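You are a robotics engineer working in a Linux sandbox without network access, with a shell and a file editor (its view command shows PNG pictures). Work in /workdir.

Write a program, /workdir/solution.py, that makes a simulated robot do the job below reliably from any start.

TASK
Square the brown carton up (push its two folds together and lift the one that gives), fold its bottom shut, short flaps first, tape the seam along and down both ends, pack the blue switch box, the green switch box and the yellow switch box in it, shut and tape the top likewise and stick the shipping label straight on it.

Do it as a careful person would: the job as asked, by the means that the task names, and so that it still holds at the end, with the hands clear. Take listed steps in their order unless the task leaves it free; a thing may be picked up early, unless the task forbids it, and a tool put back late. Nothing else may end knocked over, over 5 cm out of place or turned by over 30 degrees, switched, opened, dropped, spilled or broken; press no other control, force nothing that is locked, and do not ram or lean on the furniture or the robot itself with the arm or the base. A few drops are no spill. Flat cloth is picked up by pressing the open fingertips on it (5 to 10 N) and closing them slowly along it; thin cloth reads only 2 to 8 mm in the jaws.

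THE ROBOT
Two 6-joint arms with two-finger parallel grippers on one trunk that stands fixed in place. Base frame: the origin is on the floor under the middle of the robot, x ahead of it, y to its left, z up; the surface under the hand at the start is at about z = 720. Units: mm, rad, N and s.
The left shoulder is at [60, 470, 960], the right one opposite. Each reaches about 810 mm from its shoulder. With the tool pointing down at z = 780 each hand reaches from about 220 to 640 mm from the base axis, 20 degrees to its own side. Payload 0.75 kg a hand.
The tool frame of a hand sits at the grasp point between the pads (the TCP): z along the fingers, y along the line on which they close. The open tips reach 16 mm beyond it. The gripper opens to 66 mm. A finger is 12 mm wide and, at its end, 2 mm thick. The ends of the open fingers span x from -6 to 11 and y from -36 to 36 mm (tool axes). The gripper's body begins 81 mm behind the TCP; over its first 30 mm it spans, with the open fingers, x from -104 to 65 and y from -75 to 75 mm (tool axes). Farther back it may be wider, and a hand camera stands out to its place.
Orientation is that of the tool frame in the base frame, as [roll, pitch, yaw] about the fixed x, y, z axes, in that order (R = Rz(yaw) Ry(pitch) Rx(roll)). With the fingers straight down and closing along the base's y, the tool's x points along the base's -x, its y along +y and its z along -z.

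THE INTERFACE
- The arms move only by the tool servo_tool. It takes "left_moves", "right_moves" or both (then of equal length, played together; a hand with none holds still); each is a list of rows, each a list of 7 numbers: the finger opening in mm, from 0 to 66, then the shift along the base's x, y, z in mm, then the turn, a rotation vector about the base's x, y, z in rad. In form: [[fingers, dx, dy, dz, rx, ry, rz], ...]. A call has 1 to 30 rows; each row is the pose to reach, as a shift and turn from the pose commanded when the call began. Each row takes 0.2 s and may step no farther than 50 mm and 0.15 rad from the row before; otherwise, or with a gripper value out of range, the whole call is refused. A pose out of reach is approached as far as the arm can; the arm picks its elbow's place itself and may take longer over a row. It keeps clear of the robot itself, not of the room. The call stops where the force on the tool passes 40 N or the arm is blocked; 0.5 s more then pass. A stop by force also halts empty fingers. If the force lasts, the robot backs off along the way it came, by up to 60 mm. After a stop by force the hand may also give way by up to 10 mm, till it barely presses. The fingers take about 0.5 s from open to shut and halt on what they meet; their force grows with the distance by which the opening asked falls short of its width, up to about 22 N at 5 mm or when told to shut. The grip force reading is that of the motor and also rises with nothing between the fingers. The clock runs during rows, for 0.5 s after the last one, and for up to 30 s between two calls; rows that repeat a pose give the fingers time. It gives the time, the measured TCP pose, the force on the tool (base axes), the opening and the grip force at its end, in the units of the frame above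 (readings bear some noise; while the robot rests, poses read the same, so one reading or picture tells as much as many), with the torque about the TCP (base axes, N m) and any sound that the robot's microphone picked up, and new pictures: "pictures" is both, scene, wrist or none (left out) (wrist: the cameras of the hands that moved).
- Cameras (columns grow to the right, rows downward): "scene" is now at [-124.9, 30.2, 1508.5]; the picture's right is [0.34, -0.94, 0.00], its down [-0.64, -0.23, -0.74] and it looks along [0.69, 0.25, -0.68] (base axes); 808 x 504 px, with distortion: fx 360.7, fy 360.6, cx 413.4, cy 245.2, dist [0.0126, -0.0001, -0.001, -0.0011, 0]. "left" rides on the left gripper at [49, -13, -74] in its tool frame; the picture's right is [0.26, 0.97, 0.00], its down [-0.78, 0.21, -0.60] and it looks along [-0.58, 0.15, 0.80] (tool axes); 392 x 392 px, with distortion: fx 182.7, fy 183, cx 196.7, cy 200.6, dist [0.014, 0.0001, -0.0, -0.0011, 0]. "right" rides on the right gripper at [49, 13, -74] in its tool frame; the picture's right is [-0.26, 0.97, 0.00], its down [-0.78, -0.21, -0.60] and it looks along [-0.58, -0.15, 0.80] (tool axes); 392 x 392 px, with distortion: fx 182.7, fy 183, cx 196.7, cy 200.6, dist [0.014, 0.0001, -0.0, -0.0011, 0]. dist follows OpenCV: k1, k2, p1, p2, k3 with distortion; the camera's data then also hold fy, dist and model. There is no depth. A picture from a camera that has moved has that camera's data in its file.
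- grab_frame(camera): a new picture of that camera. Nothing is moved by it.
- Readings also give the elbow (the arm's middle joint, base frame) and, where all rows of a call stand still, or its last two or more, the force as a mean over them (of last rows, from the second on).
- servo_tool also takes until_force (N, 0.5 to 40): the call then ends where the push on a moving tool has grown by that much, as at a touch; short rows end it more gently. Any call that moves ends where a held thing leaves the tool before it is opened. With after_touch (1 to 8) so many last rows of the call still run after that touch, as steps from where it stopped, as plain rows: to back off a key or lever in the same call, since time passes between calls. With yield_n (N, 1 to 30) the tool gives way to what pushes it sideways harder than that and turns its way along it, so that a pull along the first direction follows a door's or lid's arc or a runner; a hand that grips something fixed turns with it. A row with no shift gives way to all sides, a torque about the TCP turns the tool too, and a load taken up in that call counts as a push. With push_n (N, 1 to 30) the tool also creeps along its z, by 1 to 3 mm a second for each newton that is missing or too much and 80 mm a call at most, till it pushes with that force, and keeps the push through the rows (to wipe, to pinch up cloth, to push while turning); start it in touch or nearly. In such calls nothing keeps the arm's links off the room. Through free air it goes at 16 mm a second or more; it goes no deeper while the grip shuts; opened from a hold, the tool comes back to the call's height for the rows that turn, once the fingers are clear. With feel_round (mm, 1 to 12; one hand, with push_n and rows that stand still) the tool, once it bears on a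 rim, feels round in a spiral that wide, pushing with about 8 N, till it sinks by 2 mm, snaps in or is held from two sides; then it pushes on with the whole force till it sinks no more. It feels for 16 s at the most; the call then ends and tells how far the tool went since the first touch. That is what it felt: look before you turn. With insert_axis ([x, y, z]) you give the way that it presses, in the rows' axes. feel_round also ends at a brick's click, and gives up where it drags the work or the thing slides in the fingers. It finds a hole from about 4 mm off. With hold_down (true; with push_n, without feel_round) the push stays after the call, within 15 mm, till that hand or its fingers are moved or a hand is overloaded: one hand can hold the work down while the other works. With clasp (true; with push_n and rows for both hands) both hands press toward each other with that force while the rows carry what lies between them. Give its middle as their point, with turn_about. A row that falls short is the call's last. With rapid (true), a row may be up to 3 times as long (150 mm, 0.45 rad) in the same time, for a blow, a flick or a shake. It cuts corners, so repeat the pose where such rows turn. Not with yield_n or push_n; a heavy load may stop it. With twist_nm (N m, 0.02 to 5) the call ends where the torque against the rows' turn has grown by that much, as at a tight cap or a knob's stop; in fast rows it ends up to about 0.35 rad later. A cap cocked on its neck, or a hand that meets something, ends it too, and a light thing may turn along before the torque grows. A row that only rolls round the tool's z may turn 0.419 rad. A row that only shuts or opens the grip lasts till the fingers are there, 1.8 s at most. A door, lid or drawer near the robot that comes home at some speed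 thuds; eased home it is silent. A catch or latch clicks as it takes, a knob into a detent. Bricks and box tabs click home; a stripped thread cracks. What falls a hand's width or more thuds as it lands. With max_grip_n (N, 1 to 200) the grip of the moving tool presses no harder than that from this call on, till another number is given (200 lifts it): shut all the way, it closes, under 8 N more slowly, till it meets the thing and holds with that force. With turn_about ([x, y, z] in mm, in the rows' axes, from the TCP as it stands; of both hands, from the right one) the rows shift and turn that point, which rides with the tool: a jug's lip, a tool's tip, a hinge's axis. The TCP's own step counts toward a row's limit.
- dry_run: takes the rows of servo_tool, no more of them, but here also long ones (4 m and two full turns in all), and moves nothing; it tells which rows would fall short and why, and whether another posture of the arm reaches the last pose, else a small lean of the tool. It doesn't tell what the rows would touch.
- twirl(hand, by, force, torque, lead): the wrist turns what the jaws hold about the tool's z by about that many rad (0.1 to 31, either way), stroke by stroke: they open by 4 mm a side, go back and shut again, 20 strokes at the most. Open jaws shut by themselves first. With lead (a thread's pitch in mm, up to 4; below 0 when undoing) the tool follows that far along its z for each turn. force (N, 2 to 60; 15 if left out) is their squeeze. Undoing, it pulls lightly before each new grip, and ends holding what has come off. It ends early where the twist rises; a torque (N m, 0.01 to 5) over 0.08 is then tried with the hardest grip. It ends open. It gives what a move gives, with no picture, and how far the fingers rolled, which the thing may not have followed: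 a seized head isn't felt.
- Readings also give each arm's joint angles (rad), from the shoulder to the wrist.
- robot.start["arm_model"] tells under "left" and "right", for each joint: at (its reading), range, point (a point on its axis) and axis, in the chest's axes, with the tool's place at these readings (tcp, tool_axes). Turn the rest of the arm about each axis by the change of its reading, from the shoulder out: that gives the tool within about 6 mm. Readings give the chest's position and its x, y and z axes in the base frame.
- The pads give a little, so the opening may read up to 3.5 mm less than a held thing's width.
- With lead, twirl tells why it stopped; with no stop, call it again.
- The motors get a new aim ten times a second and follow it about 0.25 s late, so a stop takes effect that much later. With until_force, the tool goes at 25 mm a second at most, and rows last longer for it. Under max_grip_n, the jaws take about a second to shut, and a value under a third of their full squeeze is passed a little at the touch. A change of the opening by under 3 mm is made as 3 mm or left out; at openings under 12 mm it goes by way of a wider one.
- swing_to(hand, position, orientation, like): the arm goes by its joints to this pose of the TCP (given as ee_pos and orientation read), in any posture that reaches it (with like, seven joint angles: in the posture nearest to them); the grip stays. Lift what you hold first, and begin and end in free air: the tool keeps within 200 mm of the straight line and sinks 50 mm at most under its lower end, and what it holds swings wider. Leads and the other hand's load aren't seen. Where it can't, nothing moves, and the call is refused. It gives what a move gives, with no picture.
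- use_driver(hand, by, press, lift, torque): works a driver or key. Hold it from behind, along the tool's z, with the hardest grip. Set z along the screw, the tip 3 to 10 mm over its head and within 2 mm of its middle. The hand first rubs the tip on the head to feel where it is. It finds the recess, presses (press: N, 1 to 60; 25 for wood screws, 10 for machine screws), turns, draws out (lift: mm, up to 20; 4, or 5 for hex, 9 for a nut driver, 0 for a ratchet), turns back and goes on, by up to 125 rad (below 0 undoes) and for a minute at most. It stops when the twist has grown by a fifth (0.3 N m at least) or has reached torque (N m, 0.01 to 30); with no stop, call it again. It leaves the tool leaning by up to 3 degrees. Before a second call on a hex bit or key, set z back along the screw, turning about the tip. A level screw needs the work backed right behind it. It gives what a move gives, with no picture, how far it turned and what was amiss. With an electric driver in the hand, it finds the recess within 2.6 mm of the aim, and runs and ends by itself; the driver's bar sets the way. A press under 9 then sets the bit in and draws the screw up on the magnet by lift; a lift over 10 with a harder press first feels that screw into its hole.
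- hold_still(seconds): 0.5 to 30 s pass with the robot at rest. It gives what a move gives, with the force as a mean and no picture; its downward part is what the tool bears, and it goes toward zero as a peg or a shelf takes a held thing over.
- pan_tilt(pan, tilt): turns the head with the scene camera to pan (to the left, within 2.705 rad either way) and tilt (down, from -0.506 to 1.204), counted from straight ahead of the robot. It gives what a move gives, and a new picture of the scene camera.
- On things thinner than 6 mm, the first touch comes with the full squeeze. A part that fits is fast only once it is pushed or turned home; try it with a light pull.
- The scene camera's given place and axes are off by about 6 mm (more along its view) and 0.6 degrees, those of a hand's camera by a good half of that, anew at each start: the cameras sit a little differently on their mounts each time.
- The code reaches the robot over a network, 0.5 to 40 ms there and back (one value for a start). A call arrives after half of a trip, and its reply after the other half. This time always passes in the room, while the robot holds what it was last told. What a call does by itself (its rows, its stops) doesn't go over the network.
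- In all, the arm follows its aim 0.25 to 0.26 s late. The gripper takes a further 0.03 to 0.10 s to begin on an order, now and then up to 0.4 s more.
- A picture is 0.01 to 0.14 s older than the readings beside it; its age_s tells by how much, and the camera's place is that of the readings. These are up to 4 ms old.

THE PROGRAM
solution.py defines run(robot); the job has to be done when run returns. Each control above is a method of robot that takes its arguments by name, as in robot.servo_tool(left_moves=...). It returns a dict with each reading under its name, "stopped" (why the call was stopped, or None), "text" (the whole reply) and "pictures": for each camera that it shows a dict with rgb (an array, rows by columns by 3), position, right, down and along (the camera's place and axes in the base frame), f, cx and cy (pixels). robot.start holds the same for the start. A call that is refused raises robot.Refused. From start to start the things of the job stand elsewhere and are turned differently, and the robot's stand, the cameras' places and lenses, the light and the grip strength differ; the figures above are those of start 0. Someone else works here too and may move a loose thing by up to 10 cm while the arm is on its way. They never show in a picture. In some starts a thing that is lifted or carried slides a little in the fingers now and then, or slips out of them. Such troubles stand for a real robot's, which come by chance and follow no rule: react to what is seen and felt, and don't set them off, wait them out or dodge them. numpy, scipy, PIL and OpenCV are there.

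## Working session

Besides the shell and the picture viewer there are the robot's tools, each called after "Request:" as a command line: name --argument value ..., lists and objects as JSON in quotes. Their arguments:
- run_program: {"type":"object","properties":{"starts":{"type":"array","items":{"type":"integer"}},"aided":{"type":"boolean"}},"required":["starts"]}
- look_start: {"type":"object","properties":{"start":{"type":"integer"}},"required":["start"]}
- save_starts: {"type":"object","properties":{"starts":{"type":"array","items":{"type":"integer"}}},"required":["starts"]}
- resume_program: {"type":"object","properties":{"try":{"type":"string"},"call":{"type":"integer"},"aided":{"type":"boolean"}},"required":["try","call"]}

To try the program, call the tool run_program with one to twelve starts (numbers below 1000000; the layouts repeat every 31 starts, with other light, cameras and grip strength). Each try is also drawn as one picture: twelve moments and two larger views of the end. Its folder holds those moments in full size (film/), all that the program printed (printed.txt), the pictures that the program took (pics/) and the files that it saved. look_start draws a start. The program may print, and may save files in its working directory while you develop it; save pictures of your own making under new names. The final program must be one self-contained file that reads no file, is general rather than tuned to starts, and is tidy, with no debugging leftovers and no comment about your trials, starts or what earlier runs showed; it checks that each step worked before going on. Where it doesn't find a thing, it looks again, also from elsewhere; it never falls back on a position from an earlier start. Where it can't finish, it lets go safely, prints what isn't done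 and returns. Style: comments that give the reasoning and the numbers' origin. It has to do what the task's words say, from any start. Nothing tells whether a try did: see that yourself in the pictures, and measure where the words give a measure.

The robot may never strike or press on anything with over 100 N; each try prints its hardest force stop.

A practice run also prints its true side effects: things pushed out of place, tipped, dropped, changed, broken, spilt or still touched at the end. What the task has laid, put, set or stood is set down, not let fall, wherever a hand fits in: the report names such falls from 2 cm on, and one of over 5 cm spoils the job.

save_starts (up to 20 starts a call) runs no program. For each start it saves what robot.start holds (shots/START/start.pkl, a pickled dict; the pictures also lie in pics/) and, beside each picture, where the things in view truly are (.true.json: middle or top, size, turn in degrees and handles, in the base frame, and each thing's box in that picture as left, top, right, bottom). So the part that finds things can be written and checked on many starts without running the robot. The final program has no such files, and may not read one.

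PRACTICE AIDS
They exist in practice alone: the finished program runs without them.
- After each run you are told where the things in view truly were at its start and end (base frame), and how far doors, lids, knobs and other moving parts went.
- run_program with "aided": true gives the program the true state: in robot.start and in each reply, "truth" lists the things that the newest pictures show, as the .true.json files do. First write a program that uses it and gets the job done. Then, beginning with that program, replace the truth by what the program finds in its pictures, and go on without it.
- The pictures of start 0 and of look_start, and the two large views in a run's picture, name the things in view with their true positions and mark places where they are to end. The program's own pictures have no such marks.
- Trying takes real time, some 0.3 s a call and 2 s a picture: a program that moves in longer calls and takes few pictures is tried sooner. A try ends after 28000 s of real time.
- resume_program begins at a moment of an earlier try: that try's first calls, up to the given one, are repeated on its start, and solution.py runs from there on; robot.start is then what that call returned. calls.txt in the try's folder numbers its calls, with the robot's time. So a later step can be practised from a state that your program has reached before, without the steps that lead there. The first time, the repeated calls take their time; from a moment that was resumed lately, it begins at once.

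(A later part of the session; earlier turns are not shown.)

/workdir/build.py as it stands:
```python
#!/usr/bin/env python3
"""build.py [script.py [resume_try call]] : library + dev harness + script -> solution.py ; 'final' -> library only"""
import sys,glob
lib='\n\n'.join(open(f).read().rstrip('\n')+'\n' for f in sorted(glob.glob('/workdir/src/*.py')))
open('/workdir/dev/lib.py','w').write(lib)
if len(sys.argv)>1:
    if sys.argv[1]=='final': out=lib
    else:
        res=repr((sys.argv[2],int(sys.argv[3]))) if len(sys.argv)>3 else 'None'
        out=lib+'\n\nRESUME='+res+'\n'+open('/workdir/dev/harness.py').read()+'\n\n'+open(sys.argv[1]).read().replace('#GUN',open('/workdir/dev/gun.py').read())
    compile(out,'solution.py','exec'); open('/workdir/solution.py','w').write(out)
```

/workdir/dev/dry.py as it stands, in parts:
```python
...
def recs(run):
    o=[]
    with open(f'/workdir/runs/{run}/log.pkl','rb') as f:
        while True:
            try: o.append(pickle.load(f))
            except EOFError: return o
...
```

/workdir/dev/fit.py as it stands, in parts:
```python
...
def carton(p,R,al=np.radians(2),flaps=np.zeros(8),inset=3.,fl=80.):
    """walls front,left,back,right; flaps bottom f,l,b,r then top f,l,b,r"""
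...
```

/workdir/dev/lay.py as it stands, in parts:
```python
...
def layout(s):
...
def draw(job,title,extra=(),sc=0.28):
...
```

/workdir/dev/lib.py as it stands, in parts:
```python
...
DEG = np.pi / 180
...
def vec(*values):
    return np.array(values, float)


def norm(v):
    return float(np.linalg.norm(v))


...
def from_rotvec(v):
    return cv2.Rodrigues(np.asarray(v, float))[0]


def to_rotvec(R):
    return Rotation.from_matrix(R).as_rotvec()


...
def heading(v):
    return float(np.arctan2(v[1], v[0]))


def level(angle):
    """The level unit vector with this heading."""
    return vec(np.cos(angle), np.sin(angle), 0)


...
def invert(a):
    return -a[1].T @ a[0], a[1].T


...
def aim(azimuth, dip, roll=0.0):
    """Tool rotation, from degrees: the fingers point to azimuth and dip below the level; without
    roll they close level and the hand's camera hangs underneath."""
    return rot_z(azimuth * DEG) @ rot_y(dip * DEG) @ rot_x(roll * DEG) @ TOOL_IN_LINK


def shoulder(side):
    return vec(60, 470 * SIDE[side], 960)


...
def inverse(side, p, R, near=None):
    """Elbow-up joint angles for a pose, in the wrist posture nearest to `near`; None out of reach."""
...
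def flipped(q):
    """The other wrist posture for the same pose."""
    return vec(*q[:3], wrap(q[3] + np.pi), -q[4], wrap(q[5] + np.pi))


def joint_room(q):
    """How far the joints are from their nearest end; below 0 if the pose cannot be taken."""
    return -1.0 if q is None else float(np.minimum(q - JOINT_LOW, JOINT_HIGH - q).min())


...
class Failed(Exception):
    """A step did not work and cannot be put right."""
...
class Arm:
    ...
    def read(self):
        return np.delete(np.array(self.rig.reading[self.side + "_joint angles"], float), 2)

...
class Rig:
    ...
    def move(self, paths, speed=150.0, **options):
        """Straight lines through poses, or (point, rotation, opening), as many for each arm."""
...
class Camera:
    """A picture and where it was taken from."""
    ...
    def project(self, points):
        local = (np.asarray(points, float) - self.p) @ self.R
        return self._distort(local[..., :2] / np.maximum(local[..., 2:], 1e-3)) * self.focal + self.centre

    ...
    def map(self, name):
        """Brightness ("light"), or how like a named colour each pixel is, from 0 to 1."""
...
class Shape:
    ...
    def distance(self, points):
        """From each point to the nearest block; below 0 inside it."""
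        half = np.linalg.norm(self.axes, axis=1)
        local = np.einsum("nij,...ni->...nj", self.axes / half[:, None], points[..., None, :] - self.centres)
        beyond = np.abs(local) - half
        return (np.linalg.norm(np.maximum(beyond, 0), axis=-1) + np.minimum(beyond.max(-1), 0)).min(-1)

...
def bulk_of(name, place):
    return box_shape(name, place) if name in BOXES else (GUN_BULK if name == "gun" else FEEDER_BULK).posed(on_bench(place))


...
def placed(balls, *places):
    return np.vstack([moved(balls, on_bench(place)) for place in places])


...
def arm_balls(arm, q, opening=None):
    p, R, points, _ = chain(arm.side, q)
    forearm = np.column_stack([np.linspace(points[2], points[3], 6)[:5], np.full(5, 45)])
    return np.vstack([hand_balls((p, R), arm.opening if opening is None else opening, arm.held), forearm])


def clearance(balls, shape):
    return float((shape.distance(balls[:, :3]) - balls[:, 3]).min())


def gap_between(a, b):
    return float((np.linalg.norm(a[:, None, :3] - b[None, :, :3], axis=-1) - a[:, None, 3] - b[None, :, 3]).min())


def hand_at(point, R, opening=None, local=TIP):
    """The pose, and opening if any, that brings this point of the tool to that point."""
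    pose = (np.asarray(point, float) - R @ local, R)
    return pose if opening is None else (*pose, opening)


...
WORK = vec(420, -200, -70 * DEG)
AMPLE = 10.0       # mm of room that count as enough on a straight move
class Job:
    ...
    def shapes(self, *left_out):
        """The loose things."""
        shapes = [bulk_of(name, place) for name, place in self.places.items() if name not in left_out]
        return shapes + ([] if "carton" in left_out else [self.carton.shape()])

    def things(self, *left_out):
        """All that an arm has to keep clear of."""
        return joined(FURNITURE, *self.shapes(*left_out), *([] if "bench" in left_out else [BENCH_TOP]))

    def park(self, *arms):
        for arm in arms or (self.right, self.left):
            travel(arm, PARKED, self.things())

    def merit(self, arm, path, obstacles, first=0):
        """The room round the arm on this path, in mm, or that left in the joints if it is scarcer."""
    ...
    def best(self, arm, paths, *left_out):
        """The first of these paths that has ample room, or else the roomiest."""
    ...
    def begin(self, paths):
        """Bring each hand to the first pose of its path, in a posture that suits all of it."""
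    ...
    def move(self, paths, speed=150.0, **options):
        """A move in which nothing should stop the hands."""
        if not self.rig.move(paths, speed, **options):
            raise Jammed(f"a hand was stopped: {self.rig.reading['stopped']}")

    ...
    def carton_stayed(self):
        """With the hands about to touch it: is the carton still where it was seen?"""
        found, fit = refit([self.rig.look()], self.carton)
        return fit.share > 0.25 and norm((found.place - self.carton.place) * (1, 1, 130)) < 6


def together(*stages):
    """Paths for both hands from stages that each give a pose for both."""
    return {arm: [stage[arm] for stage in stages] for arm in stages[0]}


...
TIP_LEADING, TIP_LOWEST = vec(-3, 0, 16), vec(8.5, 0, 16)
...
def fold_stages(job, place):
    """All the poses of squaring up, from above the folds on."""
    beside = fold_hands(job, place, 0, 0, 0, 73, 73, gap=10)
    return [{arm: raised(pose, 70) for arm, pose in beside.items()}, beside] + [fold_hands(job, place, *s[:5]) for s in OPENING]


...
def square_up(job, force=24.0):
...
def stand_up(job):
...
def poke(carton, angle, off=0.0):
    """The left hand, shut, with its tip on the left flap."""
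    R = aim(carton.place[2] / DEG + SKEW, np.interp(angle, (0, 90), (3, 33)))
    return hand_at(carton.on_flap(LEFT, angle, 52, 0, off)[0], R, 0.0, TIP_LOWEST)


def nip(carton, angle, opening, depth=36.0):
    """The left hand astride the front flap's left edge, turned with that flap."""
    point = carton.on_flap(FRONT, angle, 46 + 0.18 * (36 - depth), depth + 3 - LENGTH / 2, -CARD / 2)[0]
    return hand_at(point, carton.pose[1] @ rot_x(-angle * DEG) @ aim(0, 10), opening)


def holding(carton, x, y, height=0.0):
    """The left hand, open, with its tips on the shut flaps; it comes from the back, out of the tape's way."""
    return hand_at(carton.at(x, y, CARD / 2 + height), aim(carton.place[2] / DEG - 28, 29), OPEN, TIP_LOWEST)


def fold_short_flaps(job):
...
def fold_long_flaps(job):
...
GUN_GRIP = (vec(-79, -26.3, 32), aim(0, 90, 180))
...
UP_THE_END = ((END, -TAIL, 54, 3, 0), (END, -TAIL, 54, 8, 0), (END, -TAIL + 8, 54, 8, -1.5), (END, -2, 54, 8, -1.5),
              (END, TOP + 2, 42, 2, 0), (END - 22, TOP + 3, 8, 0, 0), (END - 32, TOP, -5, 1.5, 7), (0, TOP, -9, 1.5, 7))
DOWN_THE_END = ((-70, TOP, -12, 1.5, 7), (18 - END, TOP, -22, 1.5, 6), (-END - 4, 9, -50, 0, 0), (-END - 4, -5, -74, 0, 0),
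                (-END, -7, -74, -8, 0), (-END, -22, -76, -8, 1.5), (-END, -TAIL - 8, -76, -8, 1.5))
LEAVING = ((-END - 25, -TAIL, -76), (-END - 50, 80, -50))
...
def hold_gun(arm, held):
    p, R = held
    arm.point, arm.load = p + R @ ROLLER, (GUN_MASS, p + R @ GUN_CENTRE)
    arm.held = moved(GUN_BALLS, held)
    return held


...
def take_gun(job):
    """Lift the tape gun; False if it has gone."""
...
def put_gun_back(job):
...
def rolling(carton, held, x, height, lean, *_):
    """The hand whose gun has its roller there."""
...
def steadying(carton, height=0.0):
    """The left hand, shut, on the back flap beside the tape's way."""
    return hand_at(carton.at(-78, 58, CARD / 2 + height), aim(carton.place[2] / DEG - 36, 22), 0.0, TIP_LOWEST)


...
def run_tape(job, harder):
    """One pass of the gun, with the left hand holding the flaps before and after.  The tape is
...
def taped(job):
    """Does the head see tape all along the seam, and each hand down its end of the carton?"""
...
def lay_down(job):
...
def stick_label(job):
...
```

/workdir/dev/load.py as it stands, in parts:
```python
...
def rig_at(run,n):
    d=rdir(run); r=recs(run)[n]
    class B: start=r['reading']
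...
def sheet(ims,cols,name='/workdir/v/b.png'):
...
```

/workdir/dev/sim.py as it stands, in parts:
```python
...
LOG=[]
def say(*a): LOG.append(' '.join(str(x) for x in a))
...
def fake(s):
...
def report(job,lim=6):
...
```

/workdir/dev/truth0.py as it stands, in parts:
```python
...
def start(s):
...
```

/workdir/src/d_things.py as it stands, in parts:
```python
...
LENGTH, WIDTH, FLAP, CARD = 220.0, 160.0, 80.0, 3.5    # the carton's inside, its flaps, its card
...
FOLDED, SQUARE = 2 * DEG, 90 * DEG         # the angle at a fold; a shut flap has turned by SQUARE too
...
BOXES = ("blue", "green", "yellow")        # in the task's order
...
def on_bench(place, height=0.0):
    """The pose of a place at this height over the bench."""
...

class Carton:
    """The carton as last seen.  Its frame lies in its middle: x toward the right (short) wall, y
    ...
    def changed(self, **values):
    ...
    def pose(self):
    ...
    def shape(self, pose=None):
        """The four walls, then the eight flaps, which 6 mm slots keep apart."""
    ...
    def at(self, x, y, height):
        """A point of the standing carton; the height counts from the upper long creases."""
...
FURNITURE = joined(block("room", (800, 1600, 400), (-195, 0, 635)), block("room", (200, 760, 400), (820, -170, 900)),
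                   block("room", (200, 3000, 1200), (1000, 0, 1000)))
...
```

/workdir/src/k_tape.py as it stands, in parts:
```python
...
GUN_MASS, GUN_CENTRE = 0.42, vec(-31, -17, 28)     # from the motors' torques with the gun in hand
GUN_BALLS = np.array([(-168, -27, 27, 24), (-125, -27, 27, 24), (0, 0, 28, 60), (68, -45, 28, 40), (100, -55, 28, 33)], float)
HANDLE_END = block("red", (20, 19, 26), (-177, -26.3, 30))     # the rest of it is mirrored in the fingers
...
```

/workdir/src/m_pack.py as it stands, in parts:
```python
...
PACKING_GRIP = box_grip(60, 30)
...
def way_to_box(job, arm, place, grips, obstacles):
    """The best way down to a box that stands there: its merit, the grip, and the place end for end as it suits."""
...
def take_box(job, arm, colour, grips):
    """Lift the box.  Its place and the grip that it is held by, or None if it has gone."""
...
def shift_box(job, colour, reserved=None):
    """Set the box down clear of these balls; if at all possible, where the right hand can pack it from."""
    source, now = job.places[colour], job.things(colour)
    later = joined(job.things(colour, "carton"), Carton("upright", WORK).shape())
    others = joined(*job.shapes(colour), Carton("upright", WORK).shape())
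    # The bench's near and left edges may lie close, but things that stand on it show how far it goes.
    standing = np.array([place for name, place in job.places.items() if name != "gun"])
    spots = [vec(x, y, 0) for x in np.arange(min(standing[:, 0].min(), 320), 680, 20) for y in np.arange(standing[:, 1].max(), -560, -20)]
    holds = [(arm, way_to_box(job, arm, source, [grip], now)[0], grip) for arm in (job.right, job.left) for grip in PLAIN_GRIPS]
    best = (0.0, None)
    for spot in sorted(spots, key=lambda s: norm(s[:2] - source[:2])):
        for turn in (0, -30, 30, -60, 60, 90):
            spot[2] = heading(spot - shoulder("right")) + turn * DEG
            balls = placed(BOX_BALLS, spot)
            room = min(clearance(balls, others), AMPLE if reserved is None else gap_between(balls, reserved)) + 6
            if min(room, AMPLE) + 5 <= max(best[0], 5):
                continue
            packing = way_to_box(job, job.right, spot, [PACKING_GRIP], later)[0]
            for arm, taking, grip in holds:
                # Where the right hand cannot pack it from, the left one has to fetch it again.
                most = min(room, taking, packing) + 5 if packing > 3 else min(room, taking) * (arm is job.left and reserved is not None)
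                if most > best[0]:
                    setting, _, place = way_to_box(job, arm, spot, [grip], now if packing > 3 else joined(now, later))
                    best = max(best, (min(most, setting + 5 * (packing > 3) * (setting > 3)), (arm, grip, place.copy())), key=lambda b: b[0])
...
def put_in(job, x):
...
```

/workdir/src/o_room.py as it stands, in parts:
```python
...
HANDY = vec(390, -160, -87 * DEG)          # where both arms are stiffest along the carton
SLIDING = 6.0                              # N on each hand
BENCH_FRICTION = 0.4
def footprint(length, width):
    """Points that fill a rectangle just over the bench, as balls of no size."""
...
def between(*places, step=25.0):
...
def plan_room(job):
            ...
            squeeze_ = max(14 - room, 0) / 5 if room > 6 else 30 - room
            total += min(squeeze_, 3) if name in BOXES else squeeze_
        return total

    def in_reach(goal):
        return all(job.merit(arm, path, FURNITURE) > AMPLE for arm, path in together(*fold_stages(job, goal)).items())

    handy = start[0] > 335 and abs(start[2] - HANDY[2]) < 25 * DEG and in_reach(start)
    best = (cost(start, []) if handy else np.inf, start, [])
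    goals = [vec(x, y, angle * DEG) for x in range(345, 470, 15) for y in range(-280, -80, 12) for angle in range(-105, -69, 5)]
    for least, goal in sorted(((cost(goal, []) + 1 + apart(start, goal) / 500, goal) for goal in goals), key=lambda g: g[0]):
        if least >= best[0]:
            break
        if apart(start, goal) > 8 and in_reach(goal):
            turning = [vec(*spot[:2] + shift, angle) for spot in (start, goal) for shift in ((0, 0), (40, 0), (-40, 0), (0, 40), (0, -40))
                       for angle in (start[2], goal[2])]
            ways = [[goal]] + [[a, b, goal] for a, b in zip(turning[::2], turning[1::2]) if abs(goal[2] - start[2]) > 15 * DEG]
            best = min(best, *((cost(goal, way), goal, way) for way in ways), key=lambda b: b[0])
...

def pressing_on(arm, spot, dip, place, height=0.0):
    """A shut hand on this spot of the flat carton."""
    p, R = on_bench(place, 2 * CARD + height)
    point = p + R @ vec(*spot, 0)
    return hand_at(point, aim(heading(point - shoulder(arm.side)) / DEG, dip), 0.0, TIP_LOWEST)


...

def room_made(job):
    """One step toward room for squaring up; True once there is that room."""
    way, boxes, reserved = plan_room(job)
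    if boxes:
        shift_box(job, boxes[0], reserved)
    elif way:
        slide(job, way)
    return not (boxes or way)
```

```bash
cd /workdir && cat > sub.py <<'E'
def sub(f,a,b,n=1):
    s=open('/workdir/src/'+f).read(); assert a in s,(f,a); open('/workdir/src/'+f,'w').write(s.replace(a,b) if n==0 else s.replace(a,b,n))
def cut(f,a,b,new):
    s=open('/workdir/src/'+f).read(); i=s.index(a); j=s.index(b,i) if b else len(s); open('/workdir/src/'+f,'w').write(s[:i]+new+s[j:])
E
python3 - <<'E'
from sub import *
cut('o_room.py','    def in_reach(goal):','    best = (cost','''    def in_reach(goal):                    # the rising flaps must also miss the robot's table
        return clearance(placed(footprint(340, 262), goal), FURNITURE) > 4 and \\
            all(job.merit(arm, path, FURNITURE) > AMPLE for arm, path in together(*fold_stages(job, goal)).items())

    handy = abs(start[2] - HANDY[2]) < 22 * DEG and in_reach(start)
''')
sub('o_room.py','range(345, 470, 15)','range(348, 470, 12)')
cut('o_room.py','def pressing_on','def room_made','''def pressing_on(arm, spot, dip, skew, place, height=0.0):
    """A shut hand on this spot of the flat carton, skewed so far from pointing away from its shoulder."""
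    p, R = on_bench(place, 2 * CARD + height)
    point = p + R @ vec(*spot, 0)
    return hand_at(point, aim(heading(point - shoulder(arm.side)) / DEG + skew, dip), 0.0, TIP_LOWEST)


def pressing_ways(job, arm, places):
    """Spots by which this hand can take the carton along, each with its worth and the hand's path."""
    obstacles, ways = job.things("carton", "bench"), []
    for spot in [vec(u, v) for u in (-170, -135, -85, 0, 85, 135, 170) for v in (0, -60, 60, -110, 110)]:
        for dip, skew in ((80, 0), (72, 0), (72, 30), (72, -30), (65, 0), (65, 30), (65, -30), (60, 0)):
            path = [pressing_on(arm, spot, dip, skew, *stage) for stage in ((places[0], 70), (places[0], 12), *zip(places), (places[-1], 60))]
            # Nearer to the robot than 280 the carton may overhang the bench.
            if all(pose[0][0] > 280 and joint_room(inverse(arm.side, *pose[:2])) > 0.08 for pose in path) and job.merit(arm, path, obstacles) > 5:
                ways.append((spot, 3 * dip - 0.3 * abs(spot[1]), path))     # steep fingers grip best, and walls are firmer than flaps
                break
    return ways


def sliding_paths(job, places):
    """For each hand, a way onto the carton, along with it and off it; None if there is none."""
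    lefts = pressing_ways(job, job.left, places)
    pairs = [(min(norm(a - b), 260) + worth_a + worth_b, left, right)       # only hands far apart can turn it
             for b, worth_b, right in (pressing_ways(job, job.right, places) if lefts else ()) for a, worth_a, left in lefts if norm(a - b) > 150]
    for _, left, right in sorted(pairs, key=lambda pair: -pair[0]):
        if all(gap_between(arm_balls(job.left, inverse("left", *a[:2]), 0), arm_balls(job.right, inverse("right", *b[:2]), 0)) > 15
               for a, b in zip(left, right)):
            return {job.left: left, job.right: right}
    return None


def slide(job, way):
    """Slide the flat carton through these places, or as far as one setting of the hands allows."""
    places = between(job.carton.place, *way, step=45)
    paths = next(filter(None, (sliding_paths(job, places[:count]) for count in range(len(places), 1, -1))), None)
    if paths is None:                      # too far off for one hand: the other draws it nearer, unturned
        places = between(places[0], vec(*way[-1][:2], places[0][2]), step=45)
        ways = [(worth - norm(spot), arm, path) for arm in job.rig.arms for spot, worth, path in pressing_ways(job, arm, places)]
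        if not ways:
            raise Failed("the flat carton is out of the hands' reach")
        paths = dict([max(ways, key=lambda w: w[0])[1:]])
    count = min(map(len, paths.values())) - 3
    say('   slide',count,'of',len(places),*[(np.round(p[2][0]),round(np.arcsin(-p[2][1][2,2])/DEG)) for p in paths.values()])
    job.begin(paths)
    if not job.carton_stayed():
        return
    down = {arm: -SLIDING * Z for arm in paths}
    job.move({arm: path[1:2] for arm, path in paths.items()}, 100)
    job.move({arm: path[2:3] for arm, path in paths.items()}, 30, push=down, rest=1)
    for n in range(3, count + 2):
        steps = {arm: path[n][0] - path[n - 1][0] for arm, path in paths.items()}
        job.move({arm: path[n:n + 1] for arm, path in paths.items()}, 60,
                 push={arm: down[arm] + BENCH_FRICTION * SLIDING * step / max(norm(step), 5) for arm, step in steps.items()})
    job.move({arm: [arm.target] for arm in paths}, push=down, rest=1)
    job.move({arm: path[-1:] for arm, path in paths.items()}, 80)
    job.carton = Carton("lying", places[count - 1], FOLDED)


''')
cut('m_pack.py',"    # The bench's near and left","    holds =","""    # The bench's near edge and its sides may lie close, but what stands on it shows how far it goes.
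    across = np.concatenate([(shape.centres[:, 1] + side * np.abs(shape.axes[:, 1]).sum(1)) for shape in job.shapes() for side in (1, -1)])
    spots = [vec(x, y, 0) for x in range(320, 680, 20) for y in np.arange(across.max() - 30, across.min() + 30, -20)]
""")
sub('m_pack.py',"            if min(room, AMPLE) + 5 <= max(best[0], 5):","            if min(room, AMPLE) + 5 <= max(best[0], 5) or balls[:, 1].max() + 26 > across.max() or balls[:, 1].min() - 26 < across.min():")
E
cat > dev/a.py <<'E'
from sim import *
ims=[]
for s in eval(sys.argv[1]):
    job=fake(s); LOG.clear(); t=time.time(); first=[(job.carton.shape(),(220,220,220))]+[(bulk_of(c,job.places[c]),(220,220,220)) for c in BOXES]
    try:
        for k in range(7):
            if room_made(job): break
            job.park()
        ims.append(draw(job,str(s),first))
        square_up(job); job.carton=job.carton.changed(corner=80*DEG); stand_up(job)
        for half in (0,1):
            fold_short_flaps(job); fold_long_flaps(job); take_gun(job); run_tape(job,1); job.park(job.left); put_gun_back(job); taped(job)
            if half: break
            lay_down(job); stand_up(job); job.carton=Carton('upright',job.carton.place)
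            for c,x in zip(BOXES,(-27,27,0)):
                job.park()
                if way_to_box(job, job.right, job.places[c], [PACKING_GRIP], job.things(c))[0] < 2: shift_box(job,c); job.park()
                take_box(job,job.right,c,[PACKING_GRIP]); put_in(job,x)
            job.park()
        lib.label_seen=lambda job,place,*a:place
        stick_label(job)
    except Failed as e: LOG.append('FAILED '+str(e)+' '+str([f.name for f in traceback.extract_tb(e.__traceback__)][1:4]))
    import re
    print(s,round(time.time()-t),re.sub(r' +',' ','|'.join(l.strip() for l in LOG if l.split()[0] in('shift','slide','FAILED','plan')).replace('array','').replace('. ',' ').replace('.,',','))[:420],'\n    ',report(job,4),flush=True)
sheet(ims,4,f'/workdir/v/{sys.argv[2]}.png')
E
python3 build.py; (python3 dev/a.py 'range(0,16)' b > /tmp/o1 2>&1 & python3 dev/a.py 'range(16,31)' c > /tmp/o2 2>&1; wait); cat /tmp/o1 /tmp/o2
```

```text
0 25 slide 2 of 2 (([431, -14, 744.]), 80) (([ 433, -313, 744.]), 80)|shift blue right 7.7 [423 65 2.] [ 620 -139.1 60.6]|shift green left 0.4 [ 389 148 -177.] [360 120.9 63.1]|shift yellow left 15.0 [ 426 221 -176.] [360 100.9 62.3]|FAILED the left hand cannot reach [451 -96 839.] ['run_tape', 'move', 'move'] 
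     take_box.r.green:3 take_box.r.yellow:-1 square_up.l.green:-3 run_tape.r.arms:-16 run_tape.l.arms:-16 run_tape.l.joint:1 lay_down.l.furn:3 take_box.l.yellow:-5 set_box_down.l.yellow:-1
1 19 slide 2 of 2 (([374, 11, 744.]), 80) (([ 394, -286, 744.]), 80)|shift blue left 13.0 [446 123 10.] [400 80.7 58.3]|shift green left 15.0 [434 207 2.] [360 100.7 62.3]|shift yellow left 15.0 [428 296 9.] [320 120.7 66.2]|FAILED the left hand cannot reach [451 -96 839.] ['run_tape', 'move', 'move'] 
     begin.r.joint:4 take_gun.r.joint:4 run_tape.r.arms:-16 run_tape.l.arms:-16 run_tape.l.joint:1 put_gun_back.r.joint:4 lay_down.l.furn:3
2 35 slide 4 of 4 (([392, -89, 745.]), 65) (([ 359, -389, 744.]), 80)|shift blue left 11.1 [403 21 11.] [400 16 -5.]|shift green left 5.6 [429 101 -1.] [420 76 56.6]|shift yellow left 15.0 [419 177 177.] [360 96 62.1]|FAILED the left hand cannot reach [451 -96 839.] ['run_tape', 'move', 'move'] 
     run_tape.r.arms:-16 run_tape.l.arms:-16 run_tape.l.joint:1 lay_down.l.furn:3 take_box.l.yellow:1
3 21 slide 2 of 2 (([ 383, -277, 744.]), 80)|shift blue right 13.7 [373 -35 2.] [ 620 -297.7 77.1]|shift yellow left 15.0 [345 143 27.] [320 122.3 66.3]|FAILED the left hand cannot reach [451 -96 839.] ['run_tape', 'move', 'move'] 
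     take_box.r.green:-21 square_up.l.green:-3 run_tape.r.arms:-16 run_tape.l.arms:-16 run_tape.l.joint:1 lay_down.l.furn:3
4 21 shift blue right 0.7 [444 58 1.] [ 320 -489.5 -34.3]|slide 3 of 3 (([367, -56, 744.]), 80) (([ 510, -270, 744.]), 80)|shift green left 15.0 [434 129 -2.] [380 90.5 60.3]|shift yellow left 15.0 [482 228 32.] [380 90.5 60.3]|FAILED the left hand cannot reach [451 -96 839.] ['run_tape', 'move', 'move'] 
     take_box.r.green:-4 take_box.r.gun:-5 set_box_down.r.furn:2 set_box_down.r.gun:-5 begin.r.joint:4 take_gun.r.joint:4 take_gun.r.blue:-1 run_tape.r.arms:-16 run_tape.l.arms:-16 run_tape.l.joint:1 put_gun_back.r.joint:4 put_gun_back.r.blue:-1 lay_down.l.furn:3
5 23 shift blue right 15.0 [323 -37 -6.] [ 620 -313 75.7]|slide 4 of 7 (([ 331, -130, 745.]), 65) (([ 366, -388, 744.]), 80)|slide 2 of 2 (([ 320, -103, 745.]), 72) (([ 377, -400, 744.]), 80)|shift yellow left 15.0 [353 150 -1.] [340 107 64.1]|FAILED the left hand cannot reach [451 -96 839.] ['run_tape', 'move', 'move'] 
     take_box.r.green:-21 square_up.l.green:-6 run_tape.r.arms:-16 run_tape.l.arms:-16 run_tape.l.joint:1 lay_down.l.furn:3
6 33 shift blue right 15.0 [402 -39 19.] [ 640 -291.1 47.1]|slide 3 of 3 (([ 310, -145, 745.]), 60) (([ 400, -438, 744.]), 80)|shift green left 13.3 [370 60 -14.] [360 48.9 30 ]|shift yellow left 15.0 [413 147 6.] [380 88.9 60.2]|FAILED the left hand cannot reach [451 -96 839.] ['run_tape', 'move', 'move'] 
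     run_tape.r.arms:-16 run_tape.l.arms:-16 run_tape.l.joint:1 lay_down.l.furn:3
7 33 slide 2 of 4 (([ 387, -103, 745.]), 65) (([ 416, -377, 744.]), 80)|slide 2 of 3 (([ 388, -109, 745.]), 60) (([ 406, -370, 744.]), 80)|slide 2 of 2 (([ 342, -106, 745.]), 65) (([ 395, -361, 744.]), 80)|shift blue left 15.0 [406 -22 -1.] [440 50.9 53.9]|shift yellow left 15.0 [376 149 -6.] [340 110.9 64.3]|FAILED the left hand cannot reach [451 -96 839.] ['run_tape', 'move', 'move'] 
     square_up.l.green:-0 run_tape.r.arms:-16 run_tape.l.arms:-16 run_tape.l.joint:1 lay_down.l.furn:3 take_box.r.green:-21
8 28 slide 2 of 2 (([320, -65, 744.]), 80) (([ 383, -313, 744.]), 80)|shift blue right 13.7 [373 15 2.] [ 620 -302.3 76.7]|shift green left 15.0 [379 101 -1.] [380 77.7 59.7]|shift yellow left 15.0 [380 194 -8.] [320 117.7 66.1]|FAILED the left hand cannot reach [451 -96 839.] ['run_tape', 'move', 'move'] 
     square_up.l.green:-1 run_tape.r.arms:-16 run_tape.l.arms:-16 run_tape.l.joint:1 lay_down.l.furn:3
9 38 slide 2 of 2 (([320, -65, 744.]), 80) (([ 383, -313, 744.]), 80)|shift blue right 13.7 [373 15 2.] [ 620 -316 75.4]|shift green left 13.7 [379 101 -1.] [380 84 60.]|shift yellow left 15.0 [373 187 1.] [320 124 66.4]|FAILED the left hand cannot reach [451 -96 839.] ['run_tape', 'move', 'move'] 
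     square_up.l.green:-1 run_tape.r.arms:-16 run_tape.l.arms:-16 run_tape.l.joint:1 lay_down.l.furn:3
10 36 slide 4 of 4 (([414, -45, 745.]), 72) (([ 463, -298, 744.]), 80)|shift blue left 15.0 [438 64 -3.] [320 109 35.8]|shift green left 7.5 [454 155 -8.] [400 89 58.7]|shift yellow left 15.0 [438 232 -1.] [380 89 60.2]|FAILED the left hand cannot reach [451 -96 839.] ['run_tape', 'move', 'move'] 
     take_box.l.yellow:2 square_up.l.green:-1 run_tape.r.arms:-16 run_tape.l.arms:-16 run_tape.l.joint:1 lay_down.l.furn:3
11 29 slide 4 of 6 (([414, -74, 745.]), 65) (([ 384, -361, 744.]), 80)|slide 3 of 3 (([415, -90, 745.]), 65) (([ 422, -393, 744.]), 80)|shift blue right 12.2 [439 13 10.] [420 22.4 -6.2]|shift green left 15.0 [345 145 -9.] [320 122.4 66.3]|shift yellow left 15.0 [458 154 -88.] [400 82.4 58.4]|FAILED the left hand cannot reach [451 -96 839.] ['run_tape', 'move', 'move'] 
     take_gun.r.furn:-48 run_tape.r.arms:-16 run_tape.l.arms:-16 run_tape.l.joint:1 put_gun_back.r.furn:-48 lay_down.l.furn:3
12 26 shift blue right 15.0 [366 -22 16.] [ 320 -433.1 -21.9]|shift green right 12.5 [403 72 4.] [ 640 -413.1 35.6]|slide 10 of 10 (([ 307, -124, 745.]), 72) (([ 577, -197, 744.]), 80)|shift yellow left 15.0 [ 325 186 -175.] [320 106.9 65.7]|FAILED the left hand cannot reach [451 -96 839.] ['run_tape', 'move', 'move'] 
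     take_box.r.blue:-21 run_tape.r.arms:-16 run_tape.l.arms:-16 run_tape.l.joint:1 lay_down.l.furn:3
13 16 slide 3 of 3 (([370, -63, 745.]), 72) (([ 433, -313, 744.]), 80)|shift blue left 15.0 [480 36 113.] [360 4 -2.3]|shift green left 15.0 [356 96 177.] [360 84 61.6]|shift yellow left 15.0 [423 187 1.] [360 104 62.4]|FAILED the left hand cannot reach [451 -96 839.] ['run_tape', 'move', 'move'] 
     run_tape.r.arms:-16 run_tape.l.arms:-16 run_tape.l.joint:1 lay_down.l.furn:3
14 31 slide 2 of 2 (([305, -40, 744.]), 80) (([ 328, -293, 744.]), 80)|shift blue left 9.3 [314 74 -4.] [320 64 34.]|shift green left 9.0 [379 151 -1.] [380 104 60.9]|shift yellow left 15.0 [ 394 234 -165.] [320 124 66.4]|FAILED the left hand cannot reach [451 -96 839.] ['run_tape', 'move', 'move'] 
     run_tape.r.arms:-16 run_tape.l.arms:-16 run_tape.l.joint:1 lay_down.l.furn:3 set_box_down.l.green:2 take_box.r.green:2
15 26 slide 2 of 2 (([381, -15, 744.]), 80) (([ 383, -313, 744.]), 80)|shift blue right 12.6 [373 65 2.] [ 640 -206 54.5]|shift green left 13.7 [379 151 -1.] [340 114 64.4]|shift yellow left 15.0 [373 237 1.] [340 114 64.4]|FAILED the left hand cannot reach [451 -96 839.] ['run_tape', 'move', 'move'] 
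     square_up.l.green:1 run_tape.r.arms:-16 run_tape.l.arms:-16 run_tape.l.joint:1 lay_down.l.furn:3
16 28 slide 3 of 4 (([ 405, -110, 745.]), 60) (([ 519, -348, 744.]), 80)|slide 2 of 2 (([391, -93, 745.]), 65) (([ 451, -391, 744.]), 80)|shift blue right 7.2 [486 12 1.] [340 -27 -2.3]|shift green left 15.0 [350 60 -18.] [340 53 61.8]|shift yellow left 15.0 [ 526 195 -178.] [440 53 54.]|FAILED the left hand cannot reach [451 -96 839.] ['run_tape', 'move', 'move'] 
     square_up.l.green:-1 take_gun.r.furn:-1 run_tape.r.arms:-16 run_tape.l.arms:-16 run_tape.l.joint:1 put_gun_back.r.furn:-1 lay_down.l.furn:3
17 24 shift blue right 15.0 [373 15 2.] [ 640 -282 48.]|slide 3 of 3 (([320, -65, 744.]), 80) (([ 383, -313, 744.]), 80)|FAILED there is no other place for the green box ['shift_box'] 
     run_tape.r.arms:-16 run_tape.l.arms:-16 lay_down.l.furn:3
18 15 slide 3 of 3 (([435, -91, 745.]), 60) (([ 500, -390, 744.]), 80)|shift green left 15.0 [500 53 150.] [440 50.1 53.8]|shift yellow left 15.0 [406 181 14.] [380 90.1 60.3]|FAILED the left hand cannot reach [451 -96 839.] ['run_tape', 'move', 'move'] 
     run_tape.r.arms:-16 run_tape.l.arms:-16 run_tape.l.joint:1 lay_down.l.furn:3 take_box.r.blue:-21
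19 26 slide 3 of 3 (([ 410, -296, 744.]), 80)|slide 2 of 2 (([ 365, -265, 744.]), 80)|slide 2 of 2 (([ 365, -265, 744.]), 80)|slide 2 of 2 (([ 365, -265, 744.]), 80)|slide 2 of 2 (([ 365, -265, 744.]), 80)|slide 2 of 2 (([ 365, -265, 744.]), 80)|slide 2 of 2 (([ 365, -265, 744.]), 80)|FAILED the left hand cannot reach its work ['square_up', 'begin'] 
     
20 27 slide 3 of 3 (([422, 10, 744.]), 80) (([ 435, -288, 744.]), 80)|shift blue left 10.1 [418 128 167.] [320 136.9 66.8]|shift green left 15.0 [504 242 90.] [400 76.9 58.1]|shift yellow left 15.0 [330 297 4.] [320 116.9 66.1]|FAILED the left hand cannot reach [451 -96 839.] ['run_tape', 'move', 'move'] 
     run_tape.r.arms:-16 run_tape.l.arms:-16 run_tape.l.joint:1 lay_down.l.furn:3
21 16 slide 2 of 2 (([388, -44, 744.]), 80) (([ 403, -342, 744.]), 80)|shift blue left 15.0 [443 74 1.] [420 60.8 55.9]|shift green left 15.0 [421 199 106.] [360 100.8 62.3]|shift yellow left 15.0 [329 232 87.] [320 120.8 66.2]|FAILED the left hand cannot reach [451 -96 839.] ['run_tape', 'move', 'move'] 
     take_gun.r.furn:3 run_tape.r.arms:-16 run_tape.l.arms:-16 run_tape.l.joint:1 put_gun_back.r.furn:3 lay_down.l.furn:3 take_box.l.label:4
22 18 shift blue left 6.2 [287 55 -92.] [320 51 63.5]|shift green left 15.0 [397 218 -6.] [340 111 64.3]|shift yellow left 15.0 [416 320 11.] [340 111 64.3]|FAILED the left hand cannot reach [451 -96 839.] ['run_tape', 'move', 'move'] 
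     run_tape.r.arms:-16 run_tape.l.arms:-16 run_tape.l.joint:1 lay_down.l.furn:3 take_box.l.furn:1
23 54 shift blue right 14.9 [352 13 -3.] [ 640 -361.3 40.6]|slide 3 of 16 (([373, -56, 744.]), 80) (([ 595, -219, 744.]), 80)|slide 6 of 14 (([383, -74, 745.]), 60) (([ 559, -292, 744.]), 80)|slide 7 of 11 (([ 305, -102, 745.]), 65) (([ 500, -279, 744.]), 80)|slide 7 of 7 (([304, -74, 744.]), 80) (([ 399, -321, 744.]), 80)|shift green left 12.9 [360 105 4.] [320 98.7 35.4]|shift yellow left 15.0 [329 194 9.] [320 118.7 66. 
     begin.l.furn:3 square_up.l.green:-9 run_tape.r.arms:-16 run_tape.l.arms:-16 run_tape.l.joint:1 lay_down.l.furn:-0 lay_down.l.label:4 take_box.r.blue:-21
24 46 slide 2 of 2 (([ 383, -277, 744.]), 80)|shift blue right 13.7 [373 -35 2.] [ 620 -302 76.7]|shift green left 0.7 [379 51 -1.] [380 38 -2.2]|shift yellow left 15.0 [340 120 2.] [340 98 33.8]|FAILED the left hand cannot reach [451 -96 839.] ['run_tape', 'move', 'move'] 
     square_up.l.green:-3 run_tape.r.arms:-16 run_tape.l.arms:-16 run_tape.l.joint:1 lay_down.l.furn:3 take_box.l.yellow:-4
25 28 slide 5 of 5 (([448, -3, 744.]), 80) (([ 530, -291, 744.]), 80)|shift blue left 15.0 [ 409 110 -174.] [380 95 60.5]|shift green left 8.7 [377 215 3.] [320 135 66.7]|shift yellow left 15.0 [ 419 296 -177.] [340 115 64.4]|FAILED the left hand cannot reach [451 -96 839.] ['run_tape', 'move', 'move'] 
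     square_up.l.blue:0 run_tape.r.arms:-16 run_tape.l.arms:-16 run_tape.l.joint:1 lay_down.l.furn:3 take_box.l.yellow:4
26 29 slide 2 of 2 (([448, 48, 744.]), 80) (([ 441, -250, 744.]), 80)|shift blue left 6.1 [385 123 2.] [600 38.1 -16.7]|shift blue left 14.1 [600 38.1 -16.7] [440 38.1 233.2]|shift green left 15.0 [330 205 0.] [320 118.1 66.1]|shift yellow left 15.0 [469 224 -20.] [400 78.1 58.2]|FAILED the left hand cannot reach [451 -96 839.] ['run_tape', 'move', 'move'] 
     take_box.l.yellow:3 run_tape.r.arms:-16 run_tape.l.arms:-16 run_tape.l.joint:1 lay_down.l.furn:3
27 21 shift blue right 15.0 [ 376 0 -171.] [ 640 -280.6 48.1]|slide 3 of 3 (([388, -66, 745.]), 72) (([ 419, -321, 744.]), 80)|shift green left 15.0 [452 116 156.] [400 79.4 58.2]|shift yellow left 15.0 [315 151 -92.] [320 119.4 66.2]|FAILED the left hand cannot reach [451 -96 839.] ['run_tape', 'move', 'move'] 
     run_tape.r.arms:-16 run_tape.l.arms:-16 run_tape.l.joint:1 lay_down.l.furn:3
28 19 slide 4 of 4 (([ 301, -130, 745.]), 65) (([ 419, -373, 744.]), 80)|shift blue right 15.0 [381 8 3.] [ 640 -291.6 47.1]|shift green left 15.0 [293 126 77.] [320 108.4 65.8]|shift yellow left 15.0 [433 181 12.] [380 88.4 60.2]|FAILED the left hand cannot reach [451 -96 839.] ['run_tape', 'move', 'move'] 
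     begin.l.furn:3 run_tape.r.arms:-16 run_tape.l.arms:-16 run_tape.l.joint:1 lay_down.l.furn:-0
29 40 slide 3 of 14 (([333, -48, 745.]), 65) (([ 590, -159, 744.]), 80)|slide 4 of 8 (([ 319, -119, 745.]), 60) (([ 577, -233, 744.]), 80)|slide 5 of 5 (([310, -67, 745.]), 65) (([ 478, -288, 744.]), 80)|shift blue left 6.1 [383 28 -2.] [380 12 56.4]|shift green left 15.0 [392 104 0.] [380 92 60.3]|shift yellow left 15.0 [375 195 1.] [340 112 64.3]|FAILED the left hand cannot reach [451 -96 839.] ['run_tape', 'move', 'move 
     run_tape.r.arms:-16 run_tape.l.arms:-16 run_tape.l.joint:1 lay_down.l.furn:3 take_box.l.green:1 set_box_down.l.green:-4 take_box.r.green:-4
30 24 slide 3 of 3 (([441, 15, 744.]), 80) (([ 328, -260, 744.]), 80)|shift blue left 7.4 [381 121 -1.] [380 96.7 60.5]|shift green left 15.0 [350 199 179.] [320 116.7 66.1]|shift yellow left 15.0 [372 292 9.] [320 116.7 66.1]|FAILED the left hand cannot reach [451 -96 839.] ['run_tape', 'move', 'move'] 
     square_up.l.blue:-5 run_tape.r.arms:-16 run_tape.l.arms:-16 run_tape.l.joint:1 lay_down.l.furn:3 take_box.l.green:2
```

```bash
cd /workdir && cat > dev/b.py <<'E'
from lay import *
ims=[]
for s in (17,5,24):
    st,T=start(s); job=layout(s); rig=job.rig
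    print(s,{k:(v['centre'],v.get('size'),v['yaw']) for k,v in T.items() if 'switch' in k or 'feed' in k or 'disp' in k})
    for c in ('scene','left'):
        cam=Camera(st['pictures'][c],rig,c)
        if c=='scene':
            u=cam.project(vec(480,120,750)).astype(int); im=cam.rgb[u[1]-65:u[1]+65,u[0]-65:u[0]+65,::-1]; ims.append(cv2.resize(im,(392,392),interpolation=cv2.INTER_CUBIC))
        else: ims.append(cam.rgb[:,:,::-1])
sheet(ims[:4],4)
E
python3 dev/b.py
```

```text
17 {'blue switch box': ([373.0, 15.0, 743.0], [115.0, 52.0, 46.0], 2.0), 'green switch box': ([517.0, 201.0, 743.0], [115.0, 52.0, 46.0], -1.0), 'yellow switch box': ([350.0, 122.0, 743.0], [115.0, 52.0, 46.0], -140.0), 'label feeder': ([559.0, 100.0, 757.0], [120.0, 118.0, 75.0], -90.0)}
5 {'blue switch box': ([323.0, -37.0, 743.0], [115.0, 52.0, 46.0], -6.0), 'green switch box': ([352.0, 58.0, 743.0], [115.0, 52.0, 46.0], -9.0), 'yellow switch box': ([353.0, 150.0, 743.0], [115.0, 52.0, 46.0], -1.0), 'label feeder': ([525.0, 2.0, 757.0], [120.0, 118.0, 75.0], -119.0)}
24 {'blue switch box': ([373.0, -35.0, 743.0], [115.0, 52.0, 46.0], 2.0), 'green switch box': ([379.0, 51.0, 743.0], [115.0, 52.0, 46.0], -1.0), 'yellow switch box': ([340.0, 120.0, 743.0], [115.0, 52.0, 46.0], 2.0), 'label feeder': ([559.0, 50.0, 757.0], [120.0, 118.0, 75.0], -90.0)}
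```

View /workdir/v/b.png

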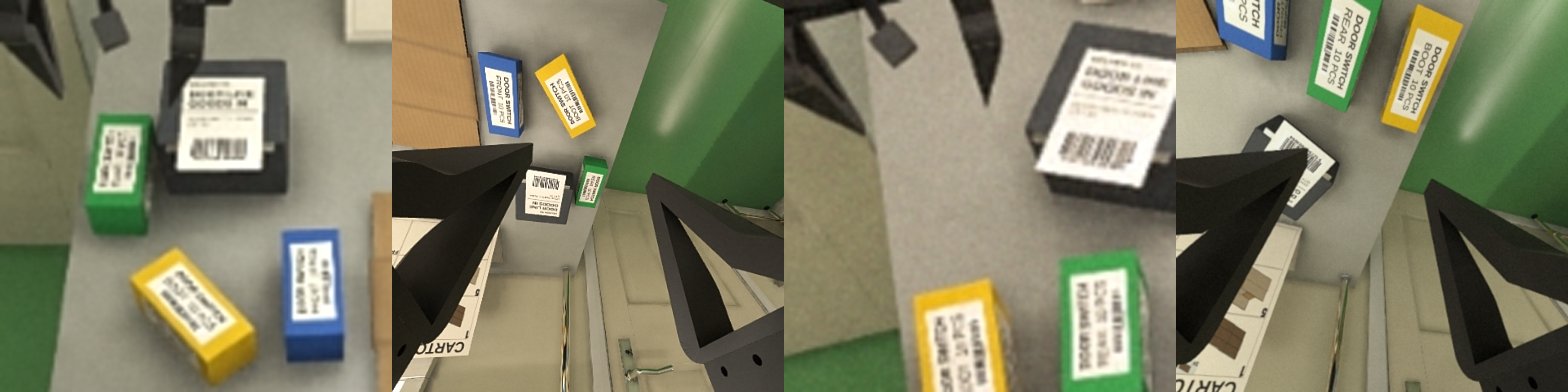

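```bash
cd /workdir && cat > dev/b.py <<'E'
from sim import *
np.set_printoptions(precision=2)
for run,n in (('075',440),('075',455),('064',135),('064',145)):
    try: r=rig_at(run,n); print(run,n,r.left.goal,recs(run)[n]['where'],np.round(r.left.tip))
    except Exception as e: print(run,n,e)
job=fake(1)
for st in ('inverted','upright'):
    c=Carton(st,WORK)
    P=[poke(c,0,40),poke(c,45),poke(c,92),nip(c,0,0),nip(c,60,0),holding(c,-95,0,25),holding(c,-68,0),holding(c,-68,0,15),steadying(c,25),steadying(c)]
    q0=inverse('left',*P[0][:2])
    for q in (q0,flipped(q0)):
        o=[]
        for a,b in zip(P,P[1:]):
            t=to_rotvec(b[1]@a[1].T)
            for k in np.linspace(0,1,20): q=inverse('left',a[0]+k*(b[0]-a[0]),from_rotvec(t*k)@a[1],q)
            o.append(np.round(q[3:],1).tolist())
        print(st,o)
    held=hold_gun(job.right,invert(GUN_GRIP))
    for name,stages,L in (('up',UP_THE_END[-3:],holding(c,-68,0)),('swap',UP_THE_END[-1:],steadying(c,25)),('down',DOWN_THE_END+LEAVING,steadying(c))):
        lb=arm_balls(job.left,inverse('left',*L[:2]),L[2])
        o=[]
        for s in stages:
            rb=arm_balls(job.right,inverse('right',*rolling(c,held,*s)),20); D=np.linalg.norm(lb[:,None,:3]-rb[None,:,:3],axis=-1)-lb[:,None,3]-rb[None,:,3]
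            o.append((s[0],round(D.min()),np.unravel_index(D.argmin(),D.shape)))
        print(name,[(a,b,int(i),int(j)) for a,b,(i,j) in o])
E
python3 dev/b.py
```

```text
075 440 [ 0.74  1.12  0.88 -1.76 -0.97  1.3 ]  [ 439. -105.  830.]
075 455 [ 0.74  1.04  0.9  -1.8  -0.98  1.38] back_off [ 438. -105.  873.]
064 135 [ 0.88  0.9   0.96 -2.01 -0.75  1.69] tape.roll [ 399. -148.  908.]
064 145 [ 0.74  1.05  0.74 -1.89 -1.02  1.54] tape.gun_in_hand [ 449. -117.  910.]
inverted [[-2.4, 0.3, 2.5], [-0.7, 0.3, 0.8], [-0.1, -0.5, 0.1], [-0.6, -0.7, 1.5], [-2.0, -0.8, 1.6], [-2.0, -0.8, 1.6], [-2.0, -0.8, 1.7], [-1.9, -1.1, 1.6], [-1.9, -1.1, 1.6]]
inverted [[0.8, -0.3, -0.7], [2.4, -0.3, -2.3], [-0.1, -0.5, 0.1], [-0.6, -0.7, 1.5], [-2.0, -0.8, 1.6], [-2.0, -0.8, 1.6], [-2.0, -0.8, 1.7], [-1.9, -1.1, 1.6], [-1.9, -1.1, 1.6]]
up [(103.5, 127, 11, 25), (93.5, 115, 11, 25), (0, 26, 11, 25)]
swap [(0, 62, 11, 24)]
down [(-70, 23, 11, 25), (-107.5, 18, 18, 24), (-129.5, 8, 5, 24), (-129.5, -9, 5, 23), (-125.5, -11, 5, 23), (-125.5, -15, 5, 23), (-125.5, -15, 5, 23), (-150.5, -3, 5, 23), (-175.5, 17, 5, 25)]
upright [[-2.6, 0.4, 2.7], [-1.4, 0.2, 1.5], [-0.1, -0.6, 0.1], [-0.5, -0.8, 1.4], [-1.8, -0.8, 1.4], [-1.9, -0.8, 1.4], [-1.9, -0.8, 1.5], [-1.9, -1.1, 1.5], [-1.8, -1.1, 1.4]]
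upright [[0.5, -0.4, -0.4], [1.8, -0.2, -1.7], [-0.1, -0.6, 0.1], [-0.5, -0.8, 1.4], [-1.8, -0.8, 1.4], [-1.9, -0.8, 1.4], [-1.9, -0.8, 1.5], [-1.9, -1.1, 1.5], [-1.8, -1.1, 1.4]]
up [(103.5, 127, 11, 25), (93.5, 115, 11, 25), (0, 26, 11, 25)]
swap [(0, 62, 11, 24)]
down [(-70, 23, 11, 25), (-107.5, 18, 18, 24), (-129.5, 8, 5, 24), (-129.5, -9, 5, 23), (-125.5, -11, 5, 23), (-125.5, -16, 5, 23), (-125.5, -21, 5, 23), (-150.5, -14, 5, 23), (-175.5, 17, 5, 25)]
```

```bash
cd /workdir && python3 - <<'E'
from sub import *
sub('k_tape.py',"GUN_BALLS = np.array([(-168, -27, 27, 24), (-125, -27, 27, 24), (0, 0, 28, 60), (68, -45, 28, 40), (100, -55, 28, 33)], float)",
"""GUN_BALLS = np.array([(-168, -27, 27, 24), (-125, -27, 27, 24), (68, -45, 28, 40), (100, -55, 28, 33),
                      *[(*(28 * level(k * np.pi / 3) + 28 * Z), 37) for k in range(6)]], float)""")
E
python3 build.py; cat > dev/b.py <<'E'
from sim import *
np.set_printoptions(precision=2)
job=fake(5); held=hold_gun(job.right,invert(GUN_GRIP))
for st in ('upright','inverted'):
  c=Carton(st,WORK); RB=np.vstack([arm_balls(job.right,inverse('right',*rolling(c,held,*s)),20) for s in DOWN_THE_END+LEAVING])
  for x,y in ((-78,58),(-90,62),(-65,62),(-50,62)):
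    o=[]
    for skew,dip in ((-36,22),(-36,28),(-36,34),(-30,22),(-30,28),(-30,34),(-24,28),(-42,34)):
        L=hand_at(c.at(x,y,CARD/2),aim(-70+skew,dip),0.0,TIP_LOWEST); q=inverse('left',*L[:2])
        o.append('  -  ' if q is None else '%3.0f/%3.0f/%2.0f'%(100*joint_room(q),gap_between(arm_balls(job.left,q,0),RB),clearance(arm_balls(job.left,q,0),bulk_of('label',job.places['label']))))
    print(st,x,y,' | '.join(o))
  print('gun vs feeder',clearance(RB,bulk_of('label',job.places['label'])),'furn',clearance(RB,FURNITURE))
# lay_down
c=Carton('inverted',WORK,upper=[SQUARE]*4)
job=fake(1); job.carton=c; om=job.move
def mv(paths,*a,**k):
    for p in paths[job.left]:
        q=inverse('left',*p[:2]); b=arm_balls(job.left,q,0); d=FURNITURE.distance(b[:,:3])-b[:,3]; print(np.round(p[0]),round(d.min()),d.argmin(),np.round(b[d.argmin()]),round(q[4],2),end=' | ')
    print(); om(paths,*a,**k)
job.move=mv; lay_down(job)
E
python3 dev/b.py
```

```text
upright -78 58  -0/  2/ 7 |   1/ -1/18 |  -1/ -5/30 |  10/-10/ 7 |  11/-12/18 |  11/-16/30 |  19/-23/18 |   -  
upright -90 62   5/  5/ 7 |   7/  3/18 |   7/ -1/30 |  14/ -6/ 7 |  16/ -8/18 |  16/-11/30 |  22/-19/19 |   -  
upright -65 62 -13/  7/ 7 |   -   |   -   |   3/ -5/ 7 |   3/ -8/18 |   2/-12/30 |  13/-19/18 |   -  
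upright -50 62   -   |   -   |   -   |  -7/ -8/ 7 | -10/-10/18 |   -   |   5/-20/18 |   -  
gun vs feeder 42.6709692088251 furn -4.136940592207857
inverted -78 58  14/  2/85 |  13/ -2/97 |   7/ -5/108 |  24/-10/85 |  24/-12/97 |  22/-15/108 |  32/-23/97 |   -  
inverted -90 62  19/  6/85 |  19/  2/97 |  17/ -1/108 |  28/ -6/85 |  29/ -9/97 |  27/-11/108 |  36/-20/97 |   -  
inverted -65 62   1/  7/85 |   -   |   -   |  17/ -4/85 |  15/ -7/97 |  10/ -9/108 |  25/-17/97 |   -  
inverted -50 62   -   |   -   |   -   |   7/ -8/85 |  -0/-10/97 |   -   |  17/-20/97 |   -  
gun vs feeder 74.63878238468052 furn 18.494338200111905
[317. -86. 845.] 3 5 [230. -28. 852.  27.] 0.71 | 
[322. -99. 845.] 8 5 [235. -41. 852.  27.] 0.67 | 
[322. -99. 845.] 8 5 [235. -41. 852.  27.] 0.67 | 
[322. -99. 863.] 19 5 [235. -41. 870.  27.] 0.63 | [330. -93. 896.] 68 5 [250. -30. 918.  27.] 0.58 | [342. -87. 917.] 99 10 [313.   6. 890.  22.] 0.62 | 
[359. -81. 926.] 118 10 [328.  12. 902.  22.] 0.73 | [378. -76. 923.] 136 10 [347.  18. 903.  22.] 0.88 | [401. -73. 907.] 154 10 [371.  23. 893.  22.] 1.03 | [424. -72. 879.] 145 4 [539.  23. 910.  36.] 1.16 | 
[424. -72. 861.] 145 4 [539.  23. 892.  36.] 1.17 | 
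[424. -72. 861.] 145 4 [539.  23. 892.  36.] 1.17 | 
[424. -58. 861.] 145 4 [539.  37. 892.  36.] 1.19 | [424. -27. 901.] 145 4 [539.  68. 932.  36.] 1.23 | 
```

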